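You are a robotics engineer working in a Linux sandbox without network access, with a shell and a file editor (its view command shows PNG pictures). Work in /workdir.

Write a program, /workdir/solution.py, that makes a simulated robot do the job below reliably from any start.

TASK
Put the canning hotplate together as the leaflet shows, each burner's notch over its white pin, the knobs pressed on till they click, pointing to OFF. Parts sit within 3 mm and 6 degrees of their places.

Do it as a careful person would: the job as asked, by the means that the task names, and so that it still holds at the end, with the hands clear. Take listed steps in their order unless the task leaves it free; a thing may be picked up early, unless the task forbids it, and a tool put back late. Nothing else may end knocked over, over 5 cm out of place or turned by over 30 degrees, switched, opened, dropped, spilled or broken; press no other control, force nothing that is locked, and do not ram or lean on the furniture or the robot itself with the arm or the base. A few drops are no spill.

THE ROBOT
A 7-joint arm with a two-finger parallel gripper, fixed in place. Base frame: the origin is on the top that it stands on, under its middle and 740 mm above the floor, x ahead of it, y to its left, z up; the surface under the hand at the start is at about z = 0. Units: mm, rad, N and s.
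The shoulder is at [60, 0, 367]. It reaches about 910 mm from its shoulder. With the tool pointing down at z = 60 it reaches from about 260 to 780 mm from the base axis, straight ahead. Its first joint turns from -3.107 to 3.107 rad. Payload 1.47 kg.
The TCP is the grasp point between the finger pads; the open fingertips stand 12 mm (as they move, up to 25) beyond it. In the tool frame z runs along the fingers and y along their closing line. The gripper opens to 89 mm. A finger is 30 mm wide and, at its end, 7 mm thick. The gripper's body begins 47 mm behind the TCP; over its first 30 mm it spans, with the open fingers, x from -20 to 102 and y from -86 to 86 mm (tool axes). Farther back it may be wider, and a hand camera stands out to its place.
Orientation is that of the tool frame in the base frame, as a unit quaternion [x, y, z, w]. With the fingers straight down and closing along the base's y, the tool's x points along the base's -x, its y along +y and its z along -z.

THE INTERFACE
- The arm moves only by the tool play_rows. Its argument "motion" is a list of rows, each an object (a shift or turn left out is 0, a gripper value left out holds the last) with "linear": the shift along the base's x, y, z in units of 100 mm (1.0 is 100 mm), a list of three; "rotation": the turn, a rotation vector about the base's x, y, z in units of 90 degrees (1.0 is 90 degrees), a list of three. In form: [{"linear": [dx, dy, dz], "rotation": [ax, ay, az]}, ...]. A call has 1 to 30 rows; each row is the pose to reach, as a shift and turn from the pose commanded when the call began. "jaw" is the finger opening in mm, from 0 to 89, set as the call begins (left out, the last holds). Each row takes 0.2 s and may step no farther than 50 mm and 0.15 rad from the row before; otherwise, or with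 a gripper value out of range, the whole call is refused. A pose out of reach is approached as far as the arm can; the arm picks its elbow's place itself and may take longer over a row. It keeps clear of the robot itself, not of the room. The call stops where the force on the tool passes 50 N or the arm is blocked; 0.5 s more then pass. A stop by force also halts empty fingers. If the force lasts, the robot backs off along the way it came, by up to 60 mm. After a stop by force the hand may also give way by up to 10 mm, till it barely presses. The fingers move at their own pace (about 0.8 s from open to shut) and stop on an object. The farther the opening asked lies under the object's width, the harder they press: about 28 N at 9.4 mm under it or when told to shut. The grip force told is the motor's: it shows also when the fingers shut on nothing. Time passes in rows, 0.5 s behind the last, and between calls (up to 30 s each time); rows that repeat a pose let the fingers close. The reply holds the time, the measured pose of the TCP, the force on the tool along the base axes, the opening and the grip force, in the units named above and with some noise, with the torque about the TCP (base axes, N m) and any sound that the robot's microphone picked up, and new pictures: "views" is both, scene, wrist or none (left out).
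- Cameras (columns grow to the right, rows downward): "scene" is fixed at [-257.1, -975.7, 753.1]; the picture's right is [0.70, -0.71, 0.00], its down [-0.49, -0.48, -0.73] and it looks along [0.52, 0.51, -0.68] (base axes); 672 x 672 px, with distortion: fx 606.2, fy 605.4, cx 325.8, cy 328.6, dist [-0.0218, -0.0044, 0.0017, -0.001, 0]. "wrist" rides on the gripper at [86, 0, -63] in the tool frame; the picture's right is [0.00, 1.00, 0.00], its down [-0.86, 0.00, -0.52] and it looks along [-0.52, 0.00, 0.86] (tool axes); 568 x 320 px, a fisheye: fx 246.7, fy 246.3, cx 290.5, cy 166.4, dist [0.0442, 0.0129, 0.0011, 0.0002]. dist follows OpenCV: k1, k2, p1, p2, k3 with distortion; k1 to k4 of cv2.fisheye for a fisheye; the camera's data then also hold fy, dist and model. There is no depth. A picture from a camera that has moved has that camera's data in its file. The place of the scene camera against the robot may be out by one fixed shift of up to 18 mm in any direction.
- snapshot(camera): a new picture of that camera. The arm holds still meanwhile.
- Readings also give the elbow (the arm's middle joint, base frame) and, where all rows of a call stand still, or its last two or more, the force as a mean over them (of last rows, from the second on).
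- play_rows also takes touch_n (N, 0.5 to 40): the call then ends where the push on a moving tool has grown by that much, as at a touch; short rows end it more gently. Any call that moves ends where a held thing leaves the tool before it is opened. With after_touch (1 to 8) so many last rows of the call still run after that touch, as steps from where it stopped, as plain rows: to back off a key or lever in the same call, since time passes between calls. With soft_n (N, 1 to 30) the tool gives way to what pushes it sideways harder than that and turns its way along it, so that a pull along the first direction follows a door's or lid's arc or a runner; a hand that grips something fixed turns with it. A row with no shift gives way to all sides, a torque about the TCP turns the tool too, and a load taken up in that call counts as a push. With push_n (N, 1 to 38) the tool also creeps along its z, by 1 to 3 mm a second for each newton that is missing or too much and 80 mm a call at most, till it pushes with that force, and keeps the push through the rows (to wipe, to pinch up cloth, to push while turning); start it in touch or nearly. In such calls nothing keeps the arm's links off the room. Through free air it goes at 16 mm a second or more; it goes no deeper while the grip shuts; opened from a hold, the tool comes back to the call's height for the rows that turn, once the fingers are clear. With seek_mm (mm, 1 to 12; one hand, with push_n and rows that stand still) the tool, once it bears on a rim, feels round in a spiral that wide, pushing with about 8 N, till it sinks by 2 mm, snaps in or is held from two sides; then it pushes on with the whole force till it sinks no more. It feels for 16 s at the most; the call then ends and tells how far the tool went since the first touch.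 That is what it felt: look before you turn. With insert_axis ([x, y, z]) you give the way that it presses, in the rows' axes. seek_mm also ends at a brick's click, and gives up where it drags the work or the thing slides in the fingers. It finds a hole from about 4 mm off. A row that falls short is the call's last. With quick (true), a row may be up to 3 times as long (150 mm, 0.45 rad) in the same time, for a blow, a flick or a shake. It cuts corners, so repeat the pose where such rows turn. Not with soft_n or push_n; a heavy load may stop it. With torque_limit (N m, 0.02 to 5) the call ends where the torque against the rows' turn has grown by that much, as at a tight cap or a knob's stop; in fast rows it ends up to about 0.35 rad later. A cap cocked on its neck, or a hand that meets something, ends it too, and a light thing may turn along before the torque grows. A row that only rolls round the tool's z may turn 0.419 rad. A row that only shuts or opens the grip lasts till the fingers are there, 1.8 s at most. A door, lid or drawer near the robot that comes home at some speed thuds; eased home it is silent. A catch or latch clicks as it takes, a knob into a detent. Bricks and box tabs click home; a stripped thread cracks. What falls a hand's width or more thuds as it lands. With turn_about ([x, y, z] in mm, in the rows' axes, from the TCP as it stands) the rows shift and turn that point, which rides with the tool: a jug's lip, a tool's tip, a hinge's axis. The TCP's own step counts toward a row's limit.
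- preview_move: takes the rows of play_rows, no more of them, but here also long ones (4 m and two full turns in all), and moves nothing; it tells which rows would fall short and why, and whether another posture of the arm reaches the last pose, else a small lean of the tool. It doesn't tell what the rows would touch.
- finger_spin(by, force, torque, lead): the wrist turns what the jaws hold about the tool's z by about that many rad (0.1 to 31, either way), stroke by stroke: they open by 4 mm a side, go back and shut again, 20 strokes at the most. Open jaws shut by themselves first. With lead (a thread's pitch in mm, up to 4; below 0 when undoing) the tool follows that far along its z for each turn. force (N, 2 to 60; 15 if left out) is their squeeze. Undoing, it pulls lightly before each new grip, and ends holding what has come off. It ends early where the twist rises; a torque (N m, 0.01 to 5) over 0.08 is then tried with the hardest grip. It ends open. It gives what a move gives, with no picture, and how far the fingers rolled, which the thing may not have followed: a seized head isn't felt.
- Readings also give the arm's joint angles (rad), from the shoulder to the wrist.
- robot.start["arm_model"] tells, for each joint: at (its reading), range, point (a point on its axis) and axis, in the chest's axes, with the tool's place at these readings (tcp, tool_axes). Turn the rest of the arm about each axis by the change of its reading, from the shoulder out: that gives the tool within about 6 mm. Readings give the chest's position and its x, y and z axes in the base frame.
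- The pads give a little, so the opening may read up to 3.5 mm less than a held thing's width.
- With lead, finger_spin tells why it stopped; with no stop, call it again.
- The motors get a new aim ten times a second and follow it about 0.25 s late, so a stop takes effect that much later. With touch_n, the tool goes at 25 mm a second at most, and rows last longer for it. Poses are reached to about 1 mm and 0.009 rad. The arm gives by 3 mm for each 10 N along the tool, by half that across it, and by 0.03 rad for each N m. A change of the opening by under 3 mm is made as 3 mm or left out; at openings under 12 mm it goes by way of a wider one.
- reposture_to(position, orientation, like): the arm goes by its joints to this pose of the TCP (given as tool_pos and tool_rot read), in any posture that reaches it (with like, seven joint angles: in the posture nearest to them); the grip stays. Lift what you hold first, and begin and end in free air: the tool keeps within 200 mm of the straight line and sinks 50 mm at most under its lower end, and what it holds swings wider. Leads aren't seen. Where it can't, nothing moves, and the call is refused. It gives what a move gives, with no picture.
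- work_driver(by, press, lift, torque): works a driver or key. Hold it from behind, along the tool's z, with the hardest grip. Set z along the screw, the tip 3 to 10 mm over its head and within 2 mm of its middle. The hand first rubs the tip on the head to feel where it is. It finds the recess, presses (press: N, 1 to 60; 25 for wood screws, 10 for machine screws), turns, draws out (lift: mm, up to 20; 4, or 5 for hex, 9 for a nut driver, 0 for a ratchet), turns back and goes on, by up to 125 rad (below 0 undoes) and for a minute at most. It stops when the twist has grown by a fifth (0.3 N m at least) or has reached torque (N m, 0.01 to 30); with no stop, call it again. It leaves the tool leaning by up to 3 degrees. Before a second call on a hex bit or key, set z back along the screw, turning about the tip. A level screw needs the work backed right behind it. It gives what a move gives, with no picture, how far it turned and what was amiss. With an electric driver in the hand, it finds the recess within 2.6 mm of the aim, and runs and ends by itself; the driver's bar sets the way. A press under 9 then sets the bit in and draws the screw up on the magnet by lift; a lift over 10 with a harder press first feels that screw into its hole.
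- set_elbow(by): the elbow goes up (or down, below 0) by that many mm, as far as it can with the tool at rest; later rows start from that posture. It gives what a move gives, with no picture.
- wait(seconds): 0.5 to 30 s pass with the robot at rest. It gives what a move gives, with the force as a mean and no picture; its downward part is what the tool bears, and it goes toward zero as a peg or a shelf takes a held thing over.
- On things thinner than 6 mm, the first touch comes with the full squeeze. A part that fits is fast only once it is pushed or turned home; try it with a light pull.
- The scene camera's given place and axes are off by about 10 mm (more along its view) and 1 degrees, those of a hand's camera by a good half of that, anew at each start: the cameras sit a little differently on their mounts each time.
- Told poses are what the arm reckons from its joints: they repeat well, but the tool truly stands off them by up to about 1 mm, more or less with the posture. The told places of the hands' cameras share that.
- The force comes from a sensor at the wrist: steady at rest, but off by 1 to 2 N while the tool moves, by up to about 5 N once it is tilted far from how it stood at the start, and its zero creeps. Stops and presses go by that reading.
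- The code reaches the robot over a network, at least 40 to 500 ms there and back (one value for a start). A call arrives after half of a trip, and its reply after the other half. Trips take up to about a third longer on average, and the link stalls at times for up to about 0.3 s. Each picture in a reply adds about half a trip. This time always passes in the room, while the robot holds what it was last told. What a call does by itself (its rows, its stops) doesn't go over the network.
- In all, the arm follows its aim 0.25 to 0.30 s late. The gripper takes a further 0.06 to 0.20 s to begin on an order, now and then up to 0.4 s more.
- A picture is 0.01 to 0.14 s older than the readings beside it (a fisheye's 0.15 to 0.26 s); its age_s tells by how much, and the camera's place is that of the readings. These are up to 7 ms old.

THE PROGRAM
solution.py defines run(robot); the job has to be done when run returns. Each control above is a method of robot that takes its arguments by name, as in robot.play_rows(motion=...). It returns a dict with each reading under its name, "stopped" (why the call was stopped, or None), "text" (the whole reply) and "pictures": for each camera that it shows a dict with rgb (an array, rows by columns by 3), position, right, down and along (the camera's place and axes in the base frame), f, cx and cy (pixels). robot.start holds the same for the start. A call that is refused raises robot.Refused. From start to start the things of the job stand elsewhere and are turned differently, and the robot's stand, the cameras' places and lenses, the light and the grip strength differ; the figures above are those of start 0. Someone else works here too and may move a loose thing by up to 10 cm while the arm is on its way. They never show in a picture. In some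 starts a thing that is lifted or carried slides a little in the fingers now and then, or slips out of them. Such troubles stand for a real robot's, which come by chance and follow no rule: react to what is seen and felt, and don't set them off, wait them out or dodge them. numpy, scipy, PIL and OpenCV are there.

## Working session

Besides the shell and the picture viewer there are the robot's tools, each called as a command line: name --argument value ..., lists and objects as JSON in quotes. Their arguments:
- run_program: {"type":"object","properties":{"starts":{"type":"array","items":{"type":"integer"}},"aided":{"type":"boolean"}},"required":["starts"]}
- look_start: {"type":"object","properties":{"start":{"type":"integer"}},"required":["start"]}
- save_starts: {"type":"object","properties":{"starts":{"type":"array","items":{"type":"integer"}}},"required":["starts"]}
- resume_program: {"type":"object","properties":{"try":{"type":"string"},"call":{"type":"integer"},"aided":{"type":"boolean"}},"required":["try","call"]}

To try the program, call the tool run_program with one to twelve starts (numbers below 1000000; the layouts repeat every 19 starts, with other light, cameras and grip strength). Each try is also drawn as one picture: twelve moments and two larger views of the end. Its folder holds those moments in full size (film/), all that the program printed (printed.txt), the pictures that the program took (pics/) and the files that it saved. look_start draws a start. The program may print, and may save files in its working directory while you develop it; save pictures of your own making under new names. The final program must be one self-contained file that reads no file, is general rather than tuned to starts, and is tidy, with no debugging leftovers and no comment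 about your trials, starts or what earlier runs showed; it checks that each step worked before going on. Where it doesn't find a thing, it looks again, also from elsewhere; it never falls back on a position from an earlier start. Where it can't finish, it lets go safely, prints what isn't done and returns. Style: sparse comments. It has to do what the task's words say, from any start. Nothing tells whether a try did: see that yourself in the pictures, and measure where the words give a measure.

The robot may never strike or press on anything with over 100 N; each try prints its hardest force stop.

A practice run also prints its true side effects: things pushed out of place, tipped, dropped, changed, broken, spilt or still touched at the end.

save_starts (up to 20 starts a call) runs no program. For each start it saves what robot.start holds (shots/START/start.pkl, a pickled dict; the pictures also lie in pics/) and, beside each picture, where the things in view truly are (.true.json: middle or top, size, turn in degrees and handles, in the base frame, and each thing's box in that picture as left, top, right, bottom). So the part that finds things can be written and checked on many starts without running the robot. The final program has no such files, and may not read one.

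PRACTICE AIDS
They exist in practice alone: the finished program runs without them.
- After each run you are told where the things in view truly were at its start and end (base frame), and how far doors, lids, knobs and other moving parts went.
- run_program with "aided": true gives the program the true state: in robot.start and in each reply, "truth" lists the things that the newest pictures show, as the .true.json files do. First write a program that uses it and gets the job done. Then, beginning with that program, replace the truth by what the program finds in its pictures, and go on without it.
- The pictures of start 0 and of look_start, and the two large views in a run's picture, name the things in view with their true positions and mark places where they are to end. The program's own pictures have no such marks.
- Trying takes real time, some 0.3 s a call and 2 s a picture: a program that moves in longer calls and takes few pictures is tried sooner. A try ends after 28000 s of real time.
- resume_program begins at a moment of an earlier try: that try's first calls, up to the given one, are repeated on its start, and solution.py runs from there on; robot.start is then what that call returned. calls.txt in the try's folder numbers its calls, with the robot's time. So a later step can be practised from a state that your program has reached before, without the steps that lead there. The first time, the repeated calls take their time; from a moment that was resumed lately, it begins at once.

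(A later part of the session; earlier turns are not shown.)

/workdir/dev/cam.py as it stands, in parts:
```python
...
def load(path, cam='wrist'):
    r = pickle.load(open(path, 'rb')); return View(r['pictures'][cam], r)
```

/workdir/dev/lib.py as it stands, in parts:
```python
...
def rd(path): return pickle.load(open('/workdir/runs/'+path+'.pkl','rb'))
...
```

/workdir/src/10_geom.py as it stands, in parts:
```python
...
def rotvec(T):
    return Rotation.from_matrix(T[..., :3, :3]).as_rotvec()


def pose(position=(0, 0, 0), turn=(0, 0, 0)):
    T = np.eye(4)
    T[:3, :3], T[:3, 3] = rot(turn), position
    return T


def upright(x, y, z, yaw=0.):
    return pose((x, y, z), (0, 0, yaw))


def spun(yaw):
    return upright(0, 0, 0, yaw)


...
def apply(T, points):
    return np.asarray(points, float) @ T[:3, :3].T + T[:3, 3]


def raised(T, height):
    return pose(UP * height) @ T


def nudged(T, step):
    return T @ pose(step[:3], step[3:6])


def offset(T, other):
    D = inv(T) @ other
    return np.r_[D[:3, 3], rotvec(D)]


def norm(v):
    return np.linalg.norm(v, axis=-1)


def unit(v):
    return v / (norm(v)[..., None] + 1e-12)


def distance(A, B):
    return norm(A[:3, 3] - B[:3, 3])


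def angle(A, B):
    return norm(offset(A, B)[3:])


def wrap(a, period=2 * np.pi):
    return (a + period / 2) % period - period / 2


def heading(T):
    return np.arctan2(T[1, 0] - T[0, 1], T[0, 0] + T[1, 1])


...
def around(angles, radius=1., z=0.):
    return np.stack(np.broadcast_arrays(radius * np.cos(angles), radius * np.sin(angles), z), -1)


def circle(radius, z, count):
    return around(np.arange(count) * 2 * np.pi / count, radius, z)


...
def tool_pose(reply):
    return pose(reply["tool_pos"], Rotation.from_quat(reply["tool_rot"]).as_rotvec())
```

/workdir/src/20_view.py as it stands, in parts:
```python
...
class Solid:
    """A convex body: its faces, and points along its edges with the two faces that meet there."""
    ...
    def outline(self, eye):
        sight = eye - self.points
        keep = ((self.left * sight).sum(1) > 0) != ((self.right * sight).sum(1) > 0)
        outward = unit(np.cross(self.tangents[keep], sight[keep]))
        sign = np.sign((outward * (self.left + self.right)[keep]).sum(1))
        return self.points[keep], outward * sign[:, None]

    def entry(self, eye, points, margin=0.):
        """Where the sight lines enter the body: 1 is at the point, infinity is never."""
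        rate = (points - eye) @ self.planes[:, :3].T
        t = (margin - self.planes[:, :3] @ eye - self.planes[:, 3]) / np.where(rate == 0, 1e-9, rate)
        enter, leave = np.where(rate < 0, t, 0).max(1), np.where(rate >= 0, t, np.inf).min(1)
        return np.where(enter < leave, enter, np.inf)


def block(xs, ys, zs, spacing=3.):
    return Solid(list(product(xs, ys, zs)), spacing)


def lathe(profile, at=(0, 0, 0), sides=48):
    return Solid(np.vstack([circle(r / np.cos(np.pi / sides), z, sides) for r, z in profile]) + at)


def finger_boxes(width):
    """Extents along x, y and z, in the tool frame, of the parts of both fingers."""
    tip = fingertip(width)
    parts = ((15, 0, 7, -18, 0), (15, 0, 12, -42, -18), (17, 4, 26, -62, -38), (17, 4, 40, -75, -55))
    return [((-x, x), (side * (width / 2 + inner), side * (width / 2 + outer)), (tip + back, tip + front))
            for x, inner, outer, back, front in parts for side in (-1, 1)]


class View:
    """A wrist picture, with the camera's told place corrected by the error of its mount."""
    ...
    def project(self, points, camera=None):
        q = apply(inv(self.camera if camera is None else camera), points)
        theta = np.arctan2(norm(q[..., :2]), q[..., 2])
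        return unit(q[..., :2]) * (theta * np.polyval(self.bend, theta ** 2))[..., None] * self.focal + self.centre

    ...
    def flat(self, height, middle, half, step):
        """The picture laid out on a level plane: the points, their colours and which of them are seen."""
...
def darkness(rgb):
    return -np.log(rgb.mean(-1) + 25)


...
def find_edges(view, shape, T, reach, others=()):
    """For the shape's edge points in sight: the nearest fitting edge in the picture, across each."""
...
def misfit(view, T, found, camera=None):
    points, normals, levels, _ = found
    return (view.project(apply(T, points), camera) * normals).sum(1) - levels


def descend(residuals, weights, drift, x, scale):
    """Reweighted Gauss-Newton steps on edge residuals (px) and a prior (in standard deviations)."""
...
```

View /workdir/dev/a.png

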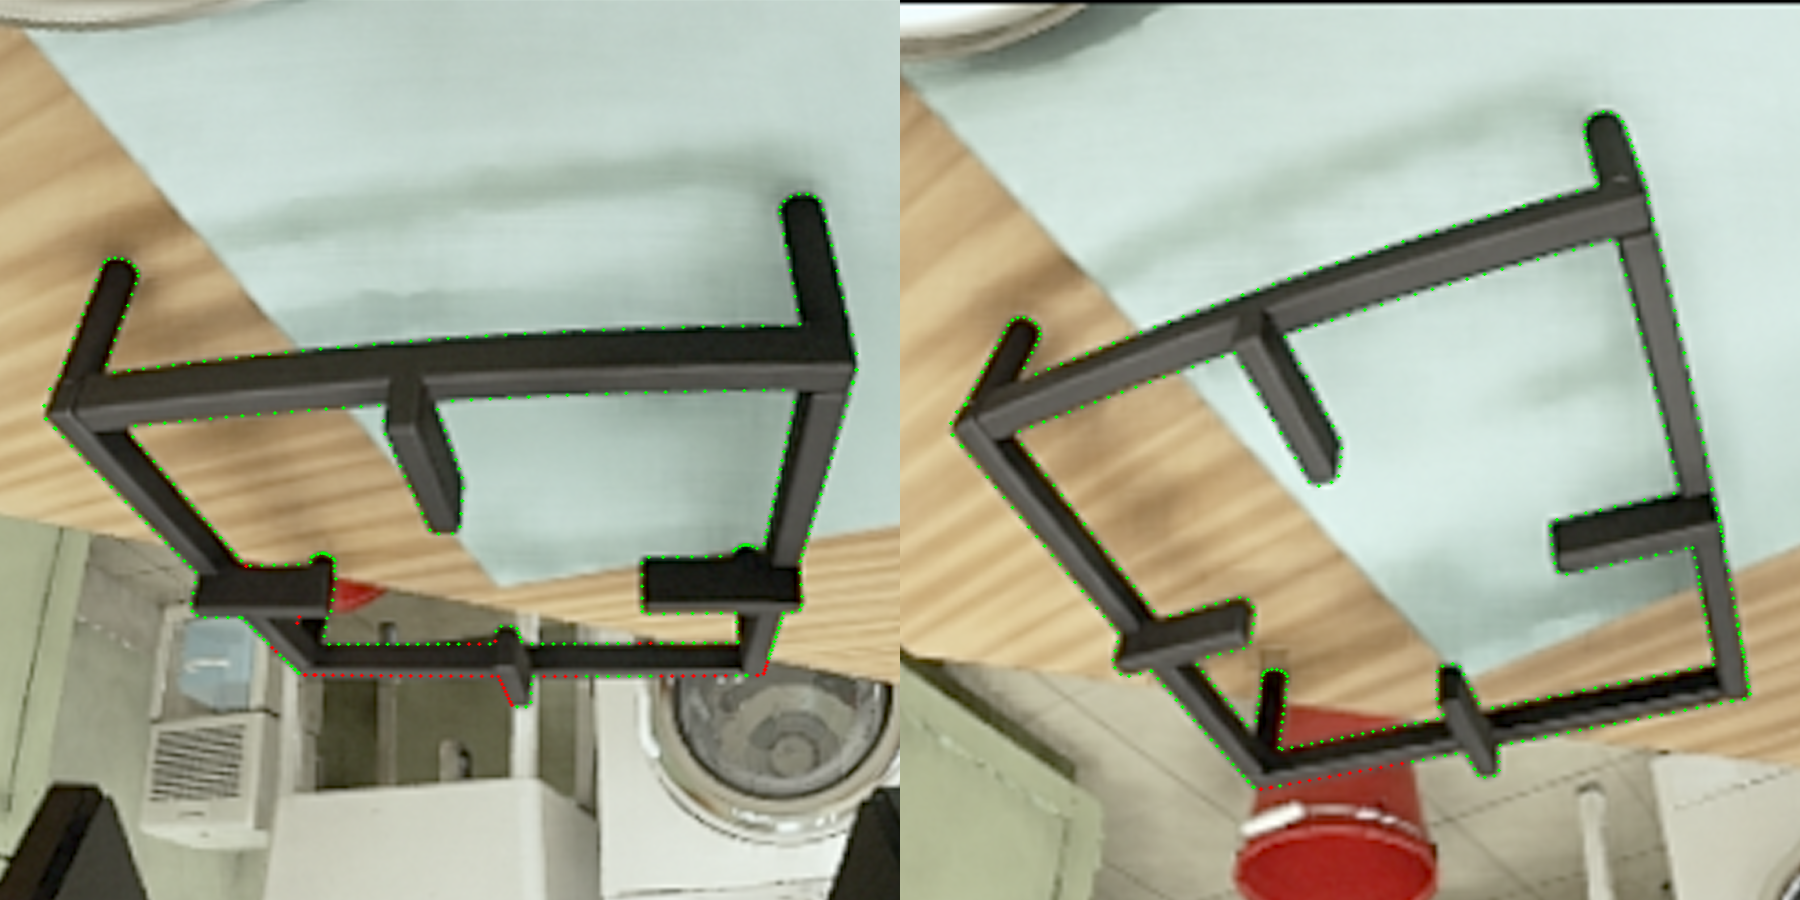

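```bash
cd /workdir; cat > src/30_parts.py <<'E'


# ---------------------------------------------------------------- the things

class Shape:
    """A thing with its origin under its middle: convex solids, level circles and a tone that sets it off."""
    tone, bloom, solids, circles = None, 0., (), ()

    def edges(self, eye):
        groups = []
        for solid in self.solids if self.tone else ():
            points, outward = solid.outline(eye)
            free = np.ones(len(points), bool)
            for other, step in product(self.solids, (.2, 1.5)):
                if other is not solid:
                    free &= np.isinf(other.entry(eye, points + outward * step))
            groups.append((points[free], outward[free], np.ones(free.sum(), bool)))
        for radius, z in self.circles:
            points = circle(radius, z, int(1.5 * radius))
            points = points[self.open_to(eye, points)]
            outward = unit(np.cross(np.cross(UP, points), eye - points))
            groups.append((points, outward, np.zeros(len(points), bool)))
        return [np.concatenate(column) for column in zip(*groups)]

    def open_to(self, eye, points):
        return np.full(len(points), eye[2] > points[0, 2])


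class Hotplate(Shape):
    """Origin on its top, midway between the burners; x points to its back. It is known by its grommets."""
    tone = staticmethod(darkness)
    HEIGHT, PITCH = 58, 64.5
    seats = np.array([[0, 86., 0], [0, -86., 0]])
    stems = seats + (-111, 0, 0)

    def __init__(self):
        corners = [(x, y, 0) for x, y in product((-self.PITCH, self.PITCH), repeat=2)]
        self.grommets = np.vstack([seat + corners for seat in self.seats])
        self.solids = [lathe([(9.4, 0), (8.4, 5)], at, 24) for at in self.grommets]

    def bulk(self, T):
        """Its body and what stands on it, the table under it and the leaflet behind it."""
        things = [box(T, (-145, 85), (-180, 180), (-self.HEIGHT, 0)),
                  box(T, (-2000, 2000), (-2000, 2000), (-99, -self.HEIGHT)),
                  box(T @ pose((122, 0, -self.HEIGHT), (0, 20 * DEG, 0)), (0, 150), (-242, 242), (0, 285))]
        for places, radius, height in ((self.seats, 28.5, 12), (self.stems, 3, 14), (self.grommets, 9, 5)):
            things += [post(T @ pose(at), radius, (0, height)) for at in places]
        return things


class Part(Shape):
    radius, height, symmetry = 0, 0, 1

    def bulk(self, T):
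        return [post(T, self.radius, (0, self.height))]


class Ring(Part):
    name, radius, height, symmetry = "drip ring", 58, 16, 24
    circles = ((57, 16), (30.7, 1))

    def __init__(self):
        self.solids = [lathe([(31, 0), (58, 5.5), (58, 16)])]

    def open_to(self, eye, points):
        at_rim = points + (eye - points) * (self.height - points[:, 2:]) / (eye[2] - points[:, 2:])
        return (points[:, 2] == self.height) | (norm(at_rim[:, :2]) < 54)


class Head(Part):
    """Its notch lies along x."""
    tone = staticmethod(yellowness)
    height = 22

    def __init__(self, size, radius):
        self.name, self.radius = size + " burner head", radius
        self.solids = [lathe([(radius, 10), (radius, 22)]), lathe([(10, 0), (10, 10)], sides=24)]


class Cap(Part):
    tone = staticmethod(darkness)
    height, symmetry = 16, 24

    def __init__(self, size, radius):
        self.name, self.radius = size + " burner cap", radius
        self.solids = [lathe([(radius, 6), (radius, 13.5), (radius * .6, 15.3), (1, 16)]),
                       lathe([(12, 0), (12, 6)], sides=24)]


class Support(Part):
    tone = staticmethod(darkness)
    name, radius, height, symmetry = "pan support", 96, 48, 4

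    def __init__(self):
        p = Hotplate.PITCH
        quarter = [block((p - 3.3, p + 3.3), (-p - 3.3, p + 3.3), (31.3, 38.8)),
                   block((34.5, 67.7), (-2.5, 2.5), (37.2, 48)),
                   lathe([(1.5, 0), (3.8, 1.7), (3.8, 31.3)], (p, p, 0), 16)]
        self.solids = [Solid(apply(spun(k * np.pi / 2), s.corners), 4) for k in range(4) for s in quarter]

    def bulk(self, T):
        return [box(T, *zip(s.corners.min(0), s.corners.max(0))) for s in self.solids]


class Knob(Part):
    """Its white stripe lies along x."""
    tone = staticmethod(redness)
    name, radius, height = "knob", 17, 26

    def __init__(self):
        self.solids = [lathe([(17, 0), (17, 4.5), (14, 8)]), block((-16.5, 16.5), (-6, 6), (4, 26), 2)]
E
cat > src/40_arm.py <<'E'


# ---------------------------------------------------------------- the arm and the room it has

def box(T, xs, ys, zs, is_round=False):
    low, high = np.sort([xs, ys, zs]).T
    return inv(T @ pose((low + high) / 2)), (high - low) / 2, is_round


def post(T, radius, zs):
    return box(T, (-radius, radius), (-radius, radius), zs, True)


def skin(extents, spacing):
    """Points on the faces of a box."""
    axes = [np.linspace(a, b, int(abs(b - a) / spacing) + 2) for a, b in extents]
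    points = np.array(list(product(*axes)))
    return points[(np.abs(points[:, :, None] - np.array(extents)) < 1e-6).any((1, 2))]


def hand_points(width):
    body = [((20, 102), (-30, 30), (-100, -47)), ((-38, 38), (-52, 52), (-150, -70)),
            ((-50, 50), (-50, 50), (-290, -150))]
    fingers = [skin(extents, 6 if i < 4 else 12) for i, extents in enumerate(finger_boxes(width))]
    return np.vstack(fingers + [skin(extents, 26) for extents in body])


def clearance(frames, points, obstacles):
    """For each frame, the least distance of the points that ride with it from the obstacles."""
    frames = np.asarray(frames)
    world = points @ frames[:, :3, :3].transpose(0, 2, 1) + frames[:, None, :3, 3]
    least = np.full(len(frames), 99.)
    for T, half, is_round in obstacles:
        gaps = np.abs(apply(T, world))
        if is_round:
            gaps[..., 0], gaps[..., 1] = norm(gaps[..., :2]), 0
        gaps -= half
        least = np.minimum(least, (norm(np.maximum(gaps, 0)) + np.minimum(gaps.max(-1), 0)).min(1))
    return least


STAND = [box(np.eye(4), (-150, 136), (-130, 200), (55, 100)), post(upright(60, 0, 0), 70, (100, 450))]


def hand(yaw, lean=0.):
    """Fingers down and the camera on the side of yaw, leaning so that the fingers point to that side."""
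    return spun(yaw) @ pose(turn=(0, -lean, 0)) @ pose(turn=(np.pi, 0, 0))


class Chain:
    """The arm's kinematics, for many poses at once."""

    def __init__(self, start):
        model = start["arm_model"]
        chest = pose(start["chest position"], rotvec(np.array(start["chest axes"]).T))
        self.at, self.limits = np.array(model["at"]), np.array(model["range"])
        self.points, self.axes = apply(chest, model["point"]), unit(model["axis"] @ chest[:3, :3].T)
        self.tool = chest @ pose(model["tcp"], rotvec(np.array(model["tool_axes"]).T))
        self.base = self.points[0] * (1, 1, 0)

    def azimuth(self, points):
        return np.arctan2(points[..., 1] - self.base[1], points[..., 0] - self.base[0])

    def forward(self, joints):
        T, points, axes = np.tile(np.eye(4), (len(joints), 1, 1)), [], []
        for point, axis, change in zip(self.points, self.axes, (joints - self.at).T):
            points.append(T[:, :3, :3] @ point + T[:, :3, 3])
            axes.append(T[:, :3, :3] @ axis)
            link = np.tile(np.eye(4), (len(joints), 1, 1))
            link[:, :3, :3] = rot(change[:, None] * axis)
            link[:, :3, 3] = point - link[:, :3, :3] @ point
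            T = T @ link
        return T @ self.tool, np.stack(points, 1), np.stack(axes, 1)

    def solve(self, tools):
        """Joint angles with the elbow up, and by how many mm they miss."""
        tools = np.asarray(tools)
        azimuth = self.azimuth(tools[:, :3, 3] - 247 * tools[:, :3, 2])
        like = np.tile([0, .2, 0, 2.2, 0, .8, 0], (len(tools), 1))
        like[:, 0], like[:, 6] = azimuth, wrap(azimuth - np.arctan2(tools[:, 1, 0], tools[:, 0, 0]))
        joints = like.copy()
        for step in range(24):
            now, points, axes = self.forward(joints)
            error = np.c_[(tools - now)[:, :3, 3] / 300, rotvec(tools @ inv(now))][..., None]
            Jt = np.concatenate([np.cross(axes, now[:, None, :3, 3] - points) / 300, axes], 2)
            J = Jt.transpose(0, 2, 1)
            back = Jt @ inv(J @ Jt + 3e-4 * np.eye(6))
            pull = (like - joints)[..., None] * np.array([0, 0, .3, 0, .15, 0, 0])[:, None] * (step < 18)
            change = (back @ (error - J @ pull) + pull)[..., 0]
            change /= np.maximum(1, np.abs(change).max(1, keepdims=True) / .4)
            joints = np.clip(joints + change, *self.limits.T)
        return joints, 300 * norm(error[..., 0])

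    def strain(self, tools):
        """0 for an easy pose, about 1 near the end of a joint's travel, infinite out of reach."""
        joints, miss = self.solve(tools)
        spare = np.c_[(2.98 - np.abs(joints[:, 6])) / .6, (joints[:, 3] - .55) / .5, (3.14 - joints[:, 3]) / .15,
                      (1.3 - np.abs(joints[:, 2])) / 1., (1.9 - np.abs(joints[:, 4])) / 1.4]
        return np.where((miss < 1) & (spare.min(1) > 0), (np.maximum(1 - spare, 0) ** 2).sum(1), np.inf)

    def split(self, T):
        """The hand's lean from the vertical, and its roll counted from the direction of the arm."""
        axis = np.cross(-UP, T[:3, 2])
        lean = unit(axis) * np.arctan2(norm(axis), -T[2, 2])
        x = rot(-lean) @ T[:3, 0]
        return np.r_[lean, wrap(np.arctan2(x[1], x[0]) - self.azimuth(T[:3, 3]))]

    def line(self, A, B, step=42.):
        """Rows along a straight line; the hand rolls the way that its last joint allows."""
        first, last = np.r_[A[:3, 3], self.split(A)], np.r_[B[:3, 3], self.split(B)]
        if angle(A, B) < .3:
            last[6] = first[6] + wrap(last[6] - first[6])
        count = int(max(distance(A, B) / step, abs(last[6] - first[6]) / .3)) + 1
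        while True:
            rows = [pose(c[:3], c[3:6]) @ hand(c[6] + self.azimuth(c[:3])) for c in np.linspace(first, last, count + 1)]
            turn = max(angle(a, b) for a, b in zip(rows, rows[1:]))
            if turn < .135:
                return rows[1:]
            count = max(count + 1, int(count * turn / .135))


class Trouble(Exception):
    """A step did not work."""


class Arm:
    def __init__(self, robot):
        self.robot, self.reply, self.chain = robot, robot.start, Chain(robot.start)

    @property
    def tool(self):
        return tool_pose(self.reply)

    @property
    def width(self):
        return self.reply["width"]

    def play(self, poses, **options):
        """Plays the poses as rows. Returns why it stopped early, if it did."""
        while len(poses):
            count = len(poses) if len(poses) <= 22 else min(22, len(poses) - 4)
            now, poses, here = poses[:count], poses[count:], self.tool
            rows = [{"linear": ((T - here)[:3, 3] / 100).tolist(),
                     "rotation": (rotvec(T @ inv(here)) / (np.pi / 2)).tolist()} for T in now]
            asked = {key: value for key, value in options.items() if key != "views" or not len(poses)}
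            self.reply = self.robot.play_rows(motion=rows, **asked)
            if self.reply["stopped"]:
                return self.reply["stopped"]
            if len(poses) and (distance(self.tool, now[-1]) > 7 or angle(self.tool, now[-1]) > .014):
                poses = self.chain.line(self.tool, now[-1]) + poses if distance(self.tool, now[-1]) < 30 else poses

    def glide(self, goal, step=42., **options):
        return self.play(self.chain.line(self.tool, goal, step) + [goal], **options)

    def jaw(self, width):
        self.reply = self.robot.play_rows(motion=[{}], jaw=float(width))

    def straighten(self):
        """Brings the elbow back over the arm, where the rows have let it wander."""
        joints, miss = self.chain.solve([self.tool])
        if miss[0] < 1 and np.abs(joints[0] - self.reply["joint angles"])[[2, 4]].max() > .35:
            try:
                self.reply = self.robot.reposture_to(position=list(map(float, self.reply["tool_pos"])),
                                                     orientation=list(map(float, self.reply["tool_rot"])),
                                                     like=joints[0].tolist())
            except self.robot.Refused:
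                pass

    def route(self, goal, points, obstacles, margin=18.):
        """Rows up, across and down to the goal: the shortest way that keeps the points clear."""
        here = self.tool
        a, b = here[:3, 3], goal[:3, 3]
        ends = clearance([here, goal], points, obstacles)
        sideways = unit(np.cross(b - a, UP))
        ways = [[here, goal]]
        for rise, swerve, out in product((0, 25, 50, 80, 120, 170, 230), (0, -70, 70, -150, 150), (0, 50)):
            z = max(a[2], b[2]) + rise
            first = pose(unit((a - self.chain.base) * (1, 1, 0)) * out) @ raised(here, z - a[2])
            last = raised(goal, z - b[2])
            middle = self.chain.line(first, last, 1e9)
            middle = middle[(len(middle) - 1) // 2].copy()
            middle[:3, 3] = (first + last)[:3, 3] / 2 + sideways * swerve
            ways.append([here, first] + [middle] * (swerve != 0) + [last, goal])
        best, least = None, np.inf
        for way in sorted(ways, key=lambda way: sum(distance(*leg) for leg in zip(way, way[1:]))):
            legs = [leg for leg in zip(way, way[1:]) if distance(*leg) > .5 or angle(*leg) > .005] or [(here, goal)]
            probes = np.array([T for leg in legs for T in self.chain.line(*leg, 20)])
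            from_ends = norm(probes[:, None, :3, 3] - [a, b])
            needed = np.minimum((ends - 2 + .15 * from_ends).min(1), margin)
            lack = (needed - clearance(probes, points, obstacles)).max()
            if lack < least and (self.chain.solve(probes)[1] < 1.5).all():
                best, least = legs, lack
                if lack <= 0:
                    break
        if least > margin / 2:
            raise Trouble("there is no free way for the arm")
        return [T for leg in best for T in self.chain.line(*leg)] + [goal]
E
cat > src/50_find.py <<'E'


# ---------------------------------------------------------------- finding things in pictures

def annulus(inner, outer, step):
    grid = np.arange(-int(outer / step), int(outer / step) + 1) * step
    r = np.hypot(*np.meshgrid(grid, grid))
    kernel = ((r >= inner) & (r <= outer)).astype(np.float32)
    return kernel / kernel.sum()


def mean_over(values, inner, outer, step):
    return cv2.filter2D(values.astype(np.float32), -1, annulus(inner, outer, step))


def peaks(score, threshold, apart, most):
    score = score.astype(np.float32)
    top = (score > threshold) & (score == cv2.dilate(score, np.ones((2 * apart + 1,) * 2)))
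    return sorted(map(tuple, np.argwhere(top)), key=lambda at: -score[at])[:most]


def ground_ahead(view, height):
    along = view.camera[:3, 2]
    return view.eye + along * (height - view.eye[2]) / along[2]


def find_hotplate(view, shape):
    """Matches the pattern of the grommets; the front is the side where the top goes on past them."""
    step = 1.5
    points, colours, seen = view.flat(shape.HEIGHT + 2, ground_ahead(view, shape.HEIGHT), 420, step)
    dark = darkness(colours)
    score = mean_over(dark, 5, 9, step) - np.maximum(mean_over(dark, 12, 17, step), mean_over(dark, 0, 3, step) - .3)
    spots = np.array([points[at] for at in peaks(score * seen, .35, 6, 30)]).reshape(-1, 3) @ (1, 1j, 0)
    pattern = shape.grommets @ (1, 1j, 0)
    best, least = None, 2.6 * 6
    for (a, b), (p, q) in product(product(spots, repeat=2), ((pattern[1], pattern[6]), (pattern[0], pattern[6]),
                                                             (pattern[1], pattern[7]), (pattern[0], pattern[7]))):
        turn = (b - a) / (q - p)
        if abs(abs(turn) - 1) < .06:
            origin = a - turn * p
            gaps = np.abs((origin + turn * pattern)[:, None] - spots).min(1)
            cost = np.where(gaps < 6, gaps / 4, 6).sum()
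            if cost < least:
                best, least = upright(origin.real, origin.imag, shape.HEIGHT, np.angle(turn)), cost
    if best is None:
        return None
    apron = np.stack(np.meshgrid(np.arange(-138, -95, 6), np.arange(-168, 169, 12), [0]), -1)[:, :, 0]
    top = view.colours(view.project(apply(best, [[(0, 0, 0)]])))[0, 0]
    return min((best, best @ spun(np.pi)),
               key=lambda T: norm(view.colours(view.project(apply(T, apron))) - top).mean())


def calibrate(shape, T, views):
    """The hotplate's pose and the error of the camera's mount, from views of its grommets."""
    sigma = np.array([20, 20, 5, .3 * DEG, .3 * DEG, 5 * DEG, 5, 5, 5, DEG, DEG, DEG])
    x, seen_at = np.zeros(12), []
    for view in views:
        near = find_hotplate(view, shape)
        if near is not None:
            near = min((near, near @ spun(np.pi)), key=lambda guess: angle(guess, T))
            near, match = fit(shape, near, [view], (8, 8, 8, 2, 2, 2), (4, 3, 2))
            seen_at += [(view, near)] * int(match > .6)
    if len(seen_at) < 4:
        return T, np.eye(4), 0.
    for scale in (30, 5, 1.5, 1, 1):
        found = [find_edges(view, shape, near, 2) for view, near in seen_at]

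        def residuals(x):
            return np.concatenate([misfit(view, nudged(T, x), f, nudged(view.told, x[6:]))
                                   for (view, _), f in zip(seen_at, found)])

        x = descend(residuals, np.concatenate([f[3] for f in found]), lambda x: x / sigma, x, scale)
    return nudged(T, x), pose(x[6:9], x[9:]), np.mean(np.abs(residuals(x)) < 1.2)
E
cat > dev/t3.py <<'E'
from lib import *
import time
H=Hotplate()
vs=[View(rd('005_start17/cal%d'%i),np.eye(4)) for i in range(5)]
for v in vs:
    t=time.time(); T=find_hotplate(v,H); print(None if T is None else (T[:3,3],heading(T)/DEG),time.time()-t)
T=find_hotplate(vs[0],H)
t=time.time(); T,M,m=calibrate(H,T,vs); print(T[:3,3],rotvec(T)/DEG,M[:3,3],rotvec(M)/DEG,m,time.time()-t)
s=pickle.load(open('/workdir/shots/0/start.pkl','rb')); C=Chain(s)
tools=[upright(x,y,z)@hand(yw*DEG,l*DEG) for x,y,z,yw,l in [(290,-244,90,0,0),(244,55,40,90,0),(180,-80,40,146,10),(180,-80,40,-30,0),(229,34,95,180,0),(229,34,95,0,-15),(340,-720,60,-68,30),(170,-700,40,0,0)]]
t=time.time(); q,miss=C.solve(tools); print(np.c_[q,miss,C.strain(tools)],time.time()-t)
t=time.time(); C.strain(tools*100); print(time.time()-t, len(hand_points(30)))
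t=time.time(); clearance(tools*100,hand_points(30),H.bulk(T)); print(time.time()-t)
print(offset(hand(np.pi),tool_pose(s))[3:])
E
cd dev; python3 t3.py
```

```text
(array([ 289.38, -329.39,   58.  ]), np.float64(-0.07979908421472545)) 0.12320113182067871
(array([ 288.48, -330.28,   58.  ]), np.float64(-0.07979908421472545)) 0.09122610092163086
(array([ 289.8 , -329.56,   58.  ]), np.float64(0.06911429640876662)) 0.08873105049133301
(array([ 290.92, -329.91,   58.  ]), np.float64(0.16049195983460857)) 0.09575796127319336
(array([ 289.64, -329.97,   58.  ]), np.float64(-0.16116913753508383)) 0.09502601623535156
[ 289.83 -329.83   57.6 ] [-0.03  0.02 -0.01] [1.74 2.56 0.17] [ 0.48 -0.39 -0.03] 1.0 0.933734655380249
[[-0.81  0.16  0.    2.73 -0.    0.26 -0.81  0.    0.  ]
 [ 0.29  0.25  0.    3.13 -0.   -0.24 -1.28  0.    0.93]
 [-0.58  0.17 -0.05  3.16 -0.12 -0.01 -3.05  2.95   inf]
 [-0.59  0.26 -0.    3.16 -0.   -0.39 -0.06 74.35   inf]
 [ 0.2  -0.42 -0.    3.16 -0.    0.27 -2.94 91.     inf]
 [ 0.18 -0.18 -0.02  3.06  0.08  0.52  0.09  0.    0.23]
 [-1.21  1.18  0.01  1.2   0.01  0.24 -0.02  0.    0.  ]
 [-1.41  1.32 -0.    0.77 -0.    1.05 -1.41  0.    0.31]] 0.015747785568237305
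0.10486459732055664 926
1.3793115615844727
[ 0. -0. -0.]
```

```bash
cd /workdir; df -h . | tail -1; ls runs/007_start17/pics | head -5; head -5 runs/007_start17/calls.txt | cut -c1-200; cat > src/60_job.py <<'E'


# ---------------------------------------------------------------- the job

class Item:
    def __init__(self, shape, T):
        self.shape, self.T, self.placed = shape, T, False


class Bench:
    """What is known of the table, and the looking that tells it."""

    def __init__(self, arm):
        self.arm, self.mount = arm, np.eye(4)
        first = View(arm.reply, self.mount)
        self.camera = inv(first.tool) @ first.told
        self.hotplate, self.plate, self.items = Hotplate(), None, []

    def obstacles(self, but=None):
        if self.plate is None:
            return STAND + [box(np.eye(4), (-2000, 2000), (-2000, 2000), (-99, 262))]
        things = [thing for item in self.items if item is not but for thing in item.shape.bulk(item.T)]
        return STAND + self.hotplate.bulk(self.plate) + things

    def travel(self, goal, width=None, load=None, **options):
        points = np.vstack([hand_points(w) for w in {self.arm.width, width or self.arm.width}])
        if width:
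            options["jaw"] = float(width)
        stopped = self.arm.play(self.arm.route(goal, points, self.obstacles()), **options)
        if stopped or distance(self.arm.tool, goal) > 8 or angle(self.arm.tool, goal) > .1:
            raise Trouble(f"the arm did not get where it should ({stopped or 'out of reach'})")

    def view(self):
        self.arm.reply = self.arm.robot.play_rows(motion=[{}], views="wrist")
        return View(self.arm.reply, self.mount)

    def look(self, target, span, roll=None, lean=15 * DEG):
        """A picture of the target from that far off, with the hand near that roll and lean."""
        chain = self.arm.chain
        roll = chain.split(self.arm.tool)[3] if roll is None else roll
        sight = apply(self.camera, np.array([0, -.1, 1]) * span)
        choices = np.array(list(product(np.arange(-135, 136, 15), (-12, 0, 12, 24, 34)))) * DEG
        tools = np.array([pose(target) @ hand(chain.azimuth(target) + r, l) @ pose(-sight) for r, l in choices])
        cost = chain.strain(tools) + np.abs(choices - (roll, lean)) @ (.5, 2)
        cost += np.maximum(35 - clearance(tools, hand_points(89), self.obstacles()), 0) / 5
        if not cost.min() < 6:
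            raise Trouble("there is no place to look from")
        self.travel(tools[np.argmin(cost)], 89)
        self.arm.straighten()
        return self.view()

    def find_plate(self):
        chain = self.arm.chain
        self.arm.glide(raised(self.arm.tool, max(0, 335 - self.arm.tool[2, 3])))
        self.arm.straighten()
        here = chain.azimuth(self.arm.tool[:3, 3])
        azimuths = sorted(np.arange(-135, 136, 45) * DEG, key=lambda a: abs(a - here * .5))
        for radius, azimuth in product((420, 600), azimuths):
            view = self.look(chain.base + around(azimuth, radius, 60), 400, 0, 24 * DEG)
            self.plate = find_hotplate(view, self.hotplate)
            if self.plate is None:
                continue
            views = [self.look(self.plate[:3, 3], span, roll * DEG, lean * DEG)
                     for span, roll, lean in ((330, 0, 24), (290, 60, -12), (260, 120, 24), (290, 0, -12),
                                              (260, -60, 34), (290, -120, 0))]
            self.plate, self.mount, match = calibrate(self.hotplate, self.plate, views)
            if match > .8:
                return
            self.plate, self.mount = None, np.eye(4)
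        raise Trouble("the hotplate was not found")
E
cat > dev/log.py <<'E'


# ---- dev logging
import pickle as _pk, time as _tm, traceback as _tb
class Tap:
    def __init__(s, r): s._r = r; s.log = [s._lite('start', {}, r.start)]; s.start = r.start; s.Refused = r.Refused
    def _lite(s, name, kw, r):
        d = {k: v for k, v in r.items() if k != 'pictures'}
        d['pictures'] = {c: {k: (cv2.imencode('.png', v)[1] if k == 'rgb' else v) for k, v in p.items()} for c, p in (r.get('pictures') or {}).items() if c == 'wrist'}
        d['call'] = name; d['kw'] = kw; return d
    def __getattr__(s, name):
        def f(**kw):
            r = getattr(s._r, name)(**kw); s.log.append(s._lite(name, kw, r)); return r
        return f
TAP = None
def say(*a):
    print(f"[{len(TAP.log) - 1} t{TAP.log[-1].get('t', 0):.0f}]", *a)
_run = run
def run(robot):
    global TAP
    np.set_printoptions(precision=1, suppress=True, linewidth=200)
    TAP = Tap(robot); t = _tm.time(); c = _tm.process_time()
    try: _run(TAP)
    except Exception: print(_tb.format_exc())
    finally:
        _pk.dump(TAP.log, open('log.pkl', 'wb')); print('calls', len(TAP.log), 'real', round(_tm.time() - t), 'cpu', round(_tm.process_time() - c), 'sim', TAP.log[-1].get('t'))
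E
cat > dev/x1.py <<'E'
def run(robot):
    b = Bench(Arm(robot)); b.find_plate()
    say('plate', b.plate[:3,3], (rotvec(b.plate)/DEG).round(2).tolist(), 'mount', b.mount[:3,3], (rotvec(b.mount)/DEG).round(2).tolist())
    _pk.dump((b.plate,b.mount),open('cal.pkl','wb'))
    for y in (-340, 340):
        b.look(apply(b.plate,(-20,y,-45)), 380, None, 24*DEG); say(b.arm.reply['joint angles'])
E
cat src/*.py dev/x1.py dev/log.py > solution.py
cat >> dev/lib.py <<'E'
def loadlog(run):
    d=sorted(glob.glob(f'/workdir/runs/{int(run):03d}_*'))[0]; L=pickle.load(open(d+'/log.pkl','rb'))
    for r in L:
        for p in r['pictures'].values(): p['rgb']=cv2.imdecode(p['rgb'],1)
    return d,L
E
```

```text
/dev/vda        252G  1.6G   80G   2% /
000_scene.json
000_scene.png
000_wrist.json
000_wrist.png
011_wrist.json
1 1.5 s reposture_to
2 7.7 s play_rows
3 9.1 s play_rows
4 10.5 s play_rows
5 12.5 s play_rows
```

run_program --starts '[0,4,13]' --aided true

```text
start 0: the program ran to its end; ended at 48 s after 21 calls; force stops 0; side effects: none; picture: runs/009_start0/film.png
truly, at the start (base frame, mm): canning hotplate middle [270.0, -330.0, 40.0], turned -90.0 degrees; drip ring middle [187.0, 55.0, 16.0], turned -90.0 degrees; large burner head middle [285.0, -580.0, 19.0], turned -125.0 degrees; large burner cap middle [380.0, -80.0, 16.0], turned -90.0 degrees; pan support middle [357.0, 66.0, 28.0], turned 8.0 degrees; drip ring middle [103.0, -696.0, 14.0], turned -112.0 degrees; small burner head middle [285.0, -80.0, 19.0], turned -55.0 degrees; small burner cap middle [373.0, -574.0, 16.0], turned -105.0 degrees; pan support middle [391.0, -737.0, 28.0], turned 136.0 degrees; canning hotplate knob middle [180.0, -80.0, 21.0], turned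 -50.0 degrees; canning hotplate knob middle [91.0, -576.0, 13.0], turned 93.0 degrees
truly, at the end (base frame, mm): canning hotplate middle [270.0, -330.0, 40.0], turned -90.0 degrees; drip ring middle [187.0, 55.0, 16.0], turned -90.0 degrees; large burner head middle [285.0, -580.0, 19.0], turned -125.0 degrees; large burner cap middle [380.0, -80.0, 16.0], turned -90.0 degrees; pan support middle [357.0, 66.0, 28.0], turned 8.0 degrees; drip ring middle [103.0, -696.0, 14.0], turned -112.0 degrees; small burner head middle [285.0, -80.0, 19.0], turned -55.0 degrees; small burner cap middle [373.0, -574.0, 16.0], turned -105.0 degrees; pan support middle [391.0, -737.0, 28.0], turned 136.0 degrees; canning hotplate knob middle [180.0, -80.0, 21.0], turned -50.0 degrees; canning hotplate knob middle [91.0, -576.0, 13.0], turned 93.0 degrees; burner board middle [275.0, 5.0, 4.0], turned -90.0 degrees; yellow napkin middle [541.0, 122.0, 21.0], its own corners [[591.0, 221.0, 6.0], [539.0, 141.0, 1.0], [532.0, 23.0, 1.0], [547.0, 140.0, 64.0]], 17% lying open
[16 t34] plate [ 289.4 -329.9   57.6] [-0.04, 0.03, -0.11] mount [-3.4  5.9 -3.8] [-0.15, -0.05, 0.13]
[18 t39] [-0.932, 0.84, -0.274, 0.972, -0.22, 1.306, 1.522]
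[21 t48] [0.29, -0.981, 0.356, 2.854, -0.12, 1.316, 1.782]
calls 22 real 63 cpu 5 sim 47.6

start 4: the program ran to its end; ended at 47 s after 22 calls; force stops 0; side effects: none; picture: runs/009_start4/film.png
truly, at the start (base frame, mm): canning hotplate middle [320.0, 120.0, 40.0], turned -90.0 degrees; drip ring middle [237.0, 505.0, 16.0], turned -90.0 degrees; large burner head middle [349.0, -133.0, 19.0], turned 167.0 degrees; large burner cap middle [424.0, 387.0, 16.0], turned 131.0 degrees; pan support middle [460.0, 567.0, 28.0], turned 175.0 degrees; drip ring middle [189.0, -281.0, 16.0], turned -30.0 degrees; small burner head middle [337.0, 425.0, 19.0], turned -180.0 degrees; small burner cap middle [451.0, -138.0, 16.0], turned -125.0 degrees; pan support middle [460.0, -284.0, 28.0], turned 49.0 degrees; canning hotplate knob middle [230.0, 370.0, 21.0], turned -50.0 degrees; canning hotplate knob middle [244.0, -118.0, 21.0], turned -110.0 degrees; burner board middle [325.0, 455.0, 4.0], turned -90.0 degrees; canning hotplate leaflet middle [580.0, 120.0, 133.0], turned -90.0 degrees
truly, at the end (base frame, mm): canning hotplate middle [320.0, 120.0, 40.0], turned -90.0 degrees; drip ring middle [237.0, 505.0, 16.0], turned -90.0 degrees; large burner head middle [349.0, -133.0, 19.0], turned 167.0 degrees; large burner cap middle [424.0, 387.0, 16.0], turned 131.0 degrees; pan support middle [460.0, 567.0, 28.0], turned 175.0 degrees; drip ring middle [189.0, -281.0, 16.0], turned -30.0 degrees; small burner head middle [337.0, 425.0, 19.0], turned -180.0 degrees; small burner cap middle [451.0, -138.0, 16.0], turned -125.0 degrees; pan support middle [460.0, -284.0, 28.0], turned 49.0 degrees; canning hotplate knob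 middle [230.0, 370.0, 21.0], turned -50.0 degrees; canning hotplate knob middle [244.0, -118.0, 21.0], turned -110.0 degrees; burner board middle [325.0, 455.0, 4.0], turned -90.0 degrees; yellow napkin middle [591.0, 572.0, 21.0], its own corners [[640.0, 672.0, 6.0], [589.0, 591.0, 1.0], [582.0, 473.0, 1.0], [597.0, 590.0, 63.0]], 17% lying open
[16 t32] plate [339.9 119.4  58.1] [-0.12, 0.09, 0.77] mount [0.1 2.9 3.9] [0.29, 0.35, -0.11]
[19 t39] [-0.377, -0.168, 0.009, 2.297, -0.358, 1.279, 2.313]
[22 t47] [1.333, 0.398, -0.04, 1.604, -0.363, 1.358, 2.185]
calls 23 real 60 cpu 5 sim 46.9

start 13: the program ran to its end; ended at 62 s after 29 calls; force stops 0; side effects: none; picture: runs/009_start13/film.png
truly, at the start (base frame, mm): canning hotplate middle [278.0, -233.0, 40.0], turned -91.0 degrees; drip ring middle [187.0, 155.0, 16.0], turned -90.0 degrees; large burner head middle [285.0, -480.0, 19.0], turned -125.0 degrees; large burner cap middle [407.0, 31.0, 16.0], turned 9.0 degrees; pan support middle [367.0, 207.0, 28.0], turned 47.0 degrees; drip ring middle [180.0, -607.0, 16.0], turned 81.0 degrees; small burner head middle [285.0, 20.0, 19.0], turned -55.0 degrees; small burner cap middle [380.0, -480.0, 16.0], turned -90.0 degrees; pan support middle [374.0, -653.0, 28.0], turned -108.0 degrees; canning hotplate knob middle [180.0, 20.0, 21.0], turned -50.0 degrees; canning hotplate knob middle [161.0, -504.0, 21.0], turned 33.0 degrees; canning hotplate leaflet middle [530.0, -230.0, 133.0], turned -90.0 degrees; burner board middle [275.0, 105.0, 4.0], turned -90.0 degrees
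truly, at the end (base frame, mm): canning hotplate middle [278.0, -233.0, 40.0], turned -91.0 degrees; drip ring middle [187.0, 155.0, 16.0], turned -90.0 degrees; large burner head middle [285.0, -480.0, 19.0], turned -125.0 degrees; large burner cap middle [407.0, 31.0, 16.0], turned 9.0 degrees; pan support middle [367.0, 207.0, 28.0], turned 47.0 degrees; drip ring middle [180.0, -607.0, 16.0], turned 81.0 degrees; small burner head middle [285.0, 20.0, 19.0], turned -55.0 degrees; small burner cap middle [380.0, -480.0, 16.0], turned -90.0 degrees; pan support middle [374.0, -653.0, 28.0], turned -108.0 degrees; canning hotplate knob middle [180.0, 20.0, 21.0], turned -50.0 degrees; canning hotplate knob middle [161.0, -504.0, 21.0], turned 33.0 degrees; burner board middle [275.0, 105.0, 4.0], turned -90.0 degrees; yellow napkin middle [541.0, 222.0, 21.0], its own corners [[591.0, 321.0, 6.0], [539.0, 241.0, 1.0], [532.0, 123.0, 1.0], [547.0, 240.0, 64.0]], 17% lying open
[22 t47] plate [ 298.6 -233.5   56.3] [-0.06, 0.06, -0.97] mount [ 4.8 -1.5 -7.7] [-0.35, -0.02, -0.42]
[24 t52] [-0.934, 0.75, -0.122, 1.059, -0.295, 1.525, 2.056]
[28 t62] [0.857, -0.494, 0.021, 2.583, -0.318, 1.335, 2.384]
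calls 29 real 75 cpu 6 sim 61.8
```

```bash
cd /workdir/dev; cat >> lib.py <<'E'
def loadrun(name):
    d='/workdir/runs/'+name; L=pickle.load(open(d+'/log.pkl','rb'))
    for r in L:
        for p in r['pictures'].values(): p['rgb']=cv2.imdecode(p['rgb'],1)
    return L
def pics(L): return [(i,r) for i,r in enumerate(L) if 'wrist' in r['pictures']]
def tag(im,s):
    im=np.ascontiguousarray(im[:,:,::-1].astype(np.uint8)); cv2.putText(im,s,(40,16),0,.5,(255,0,255),2); return im
E
python3 - <<'E'
from lib import *
ims=[]
for n in ('009_start13',):
    for i,r in pics(loadrun(n)): ims.append(tag(r['pictures']['wrist']['rgb'],f'{n} {i}'))
grid(ims,3)
print([t for t in r['truth']][:2])
E
```

```text
[{'name': 'canning hotplate', 'centre': [278.0, -233.0, 40.0], 'size': [360.0, 250.0, 79.0], 'yaw': -91.0, 'tilt': 0, 'foot_top_z': [0.0, 79.0]}, {'name': 'drip ring', 'centre': [187.0, 155.0, 16.0], 'size': [116.0, 116.0, 16.0], 'yaw': -90.0, 'tilt': 0, 'foot_top_z': [8.0, 24.0]}]
```

View /workdir/dev/a.png

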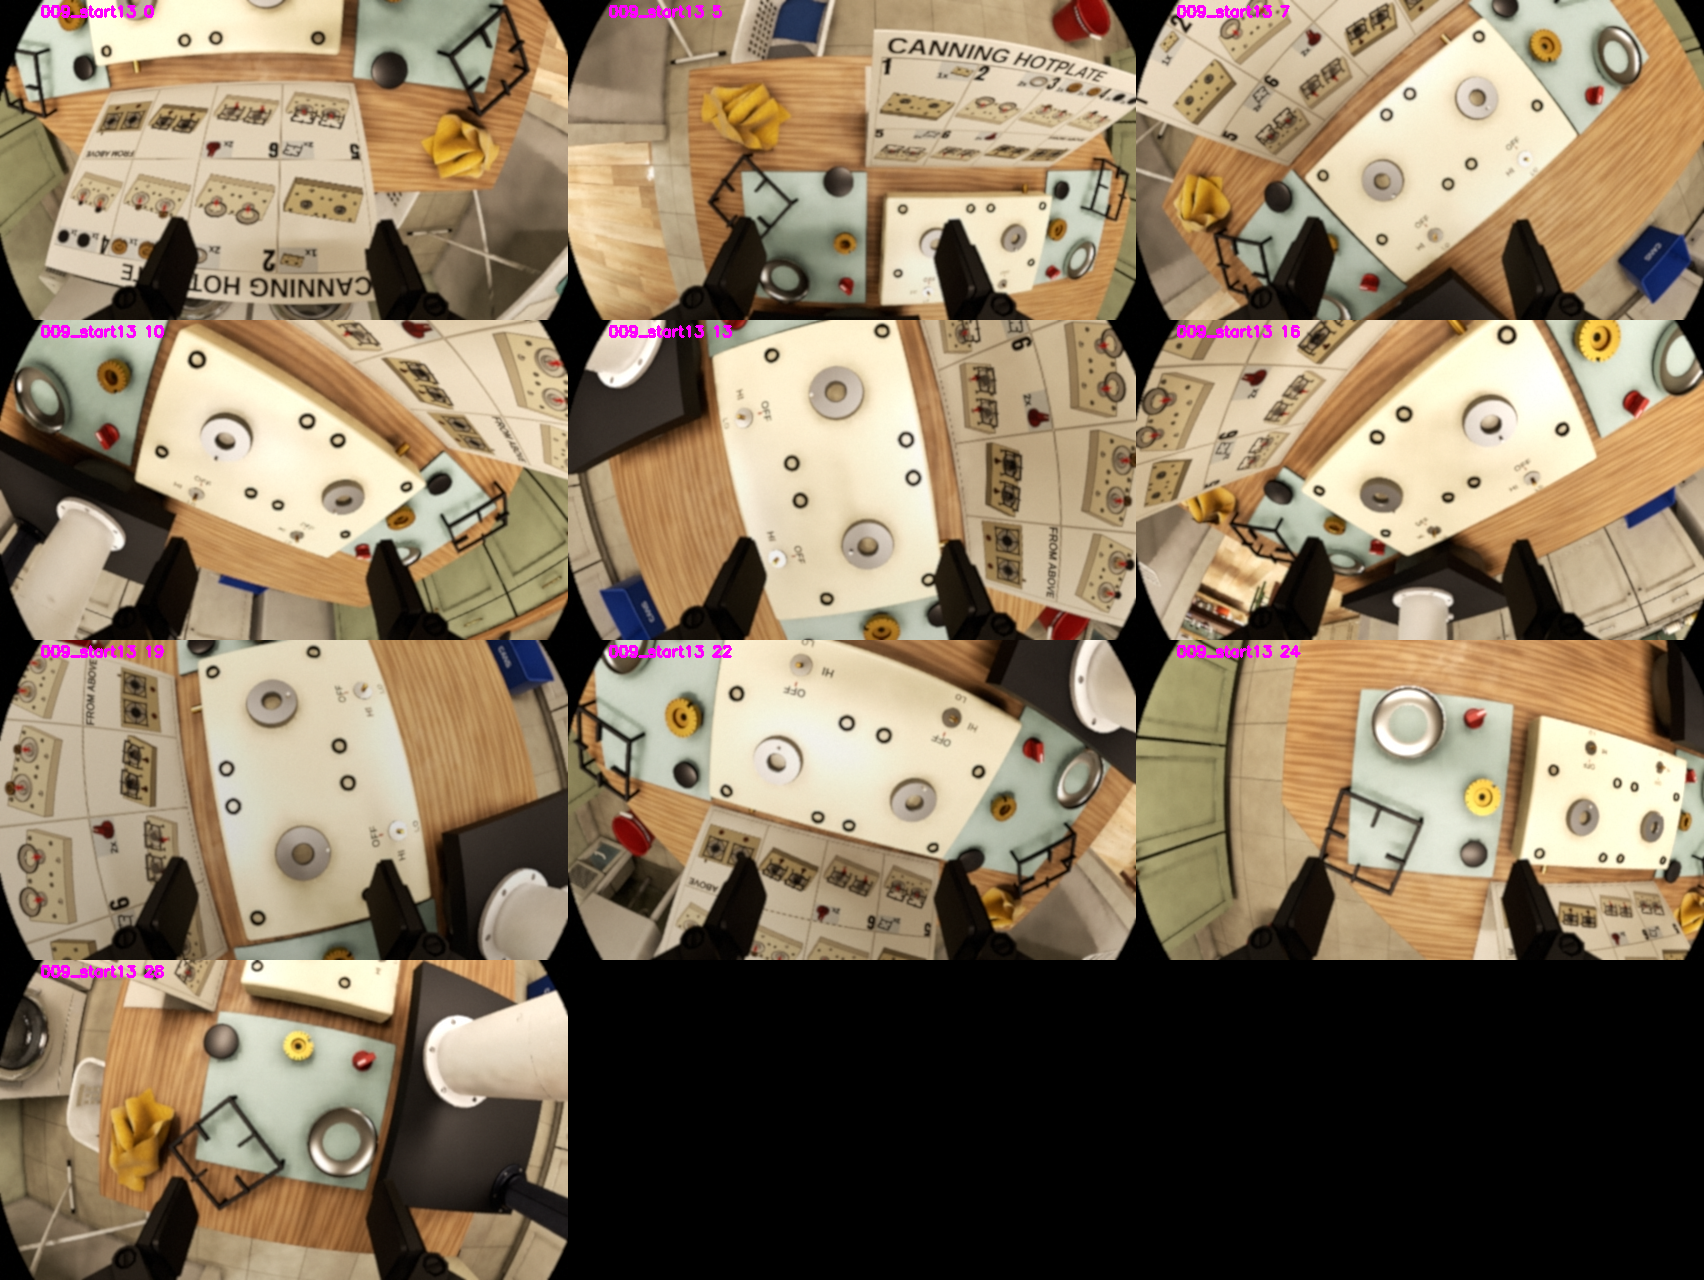

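```bash
cd /workdir; python3 - <<'E'
p='src/60_job.py'; s=open(p).read()
s=s.replace("(-12, 0, 12, 24, 34)","(-26, -12, 0, 12, 24, 34)")
s=s.replace("""((330, 0, 24), (290, 60, -12), (260, 120, 24), (290, 0, -12),
                                              (260, -60, 34), (290, -120, 0))""","""((260, 0, 24), (260, 90, -26), (200, 105, 24), (260, 0, -26),
                                              (200, -75, 24), (260, -120, -26))""")
open(p,'w').write(s)
E
cat > dev/x1.py <<'E'
def run(robot):
    b = Bench(Arm(robot)); b.find_plate()
    say('plate', b.plate[:3,3], (rotvec(b.plate)/DEG).round(2).tolist(), 'mount', b.mount[:3,3], (rotvec(b.mount)/DEG).round(2).tolist())
    _pk.dump((b.plate,b.mount),open('cal.pkl','wb'))
    for y in (-340, 340):
        b.look(apply(b.plate,(-30,y,-45)), 400, -90*DEG, 24*DEG)
        b.look(apply(b.plate,(-30,y,-45)), 400, 0, 24*DEG)
E
cat src/*.py dev/x1.py dev/log.py > solution.py
```

```text
(no output)
```

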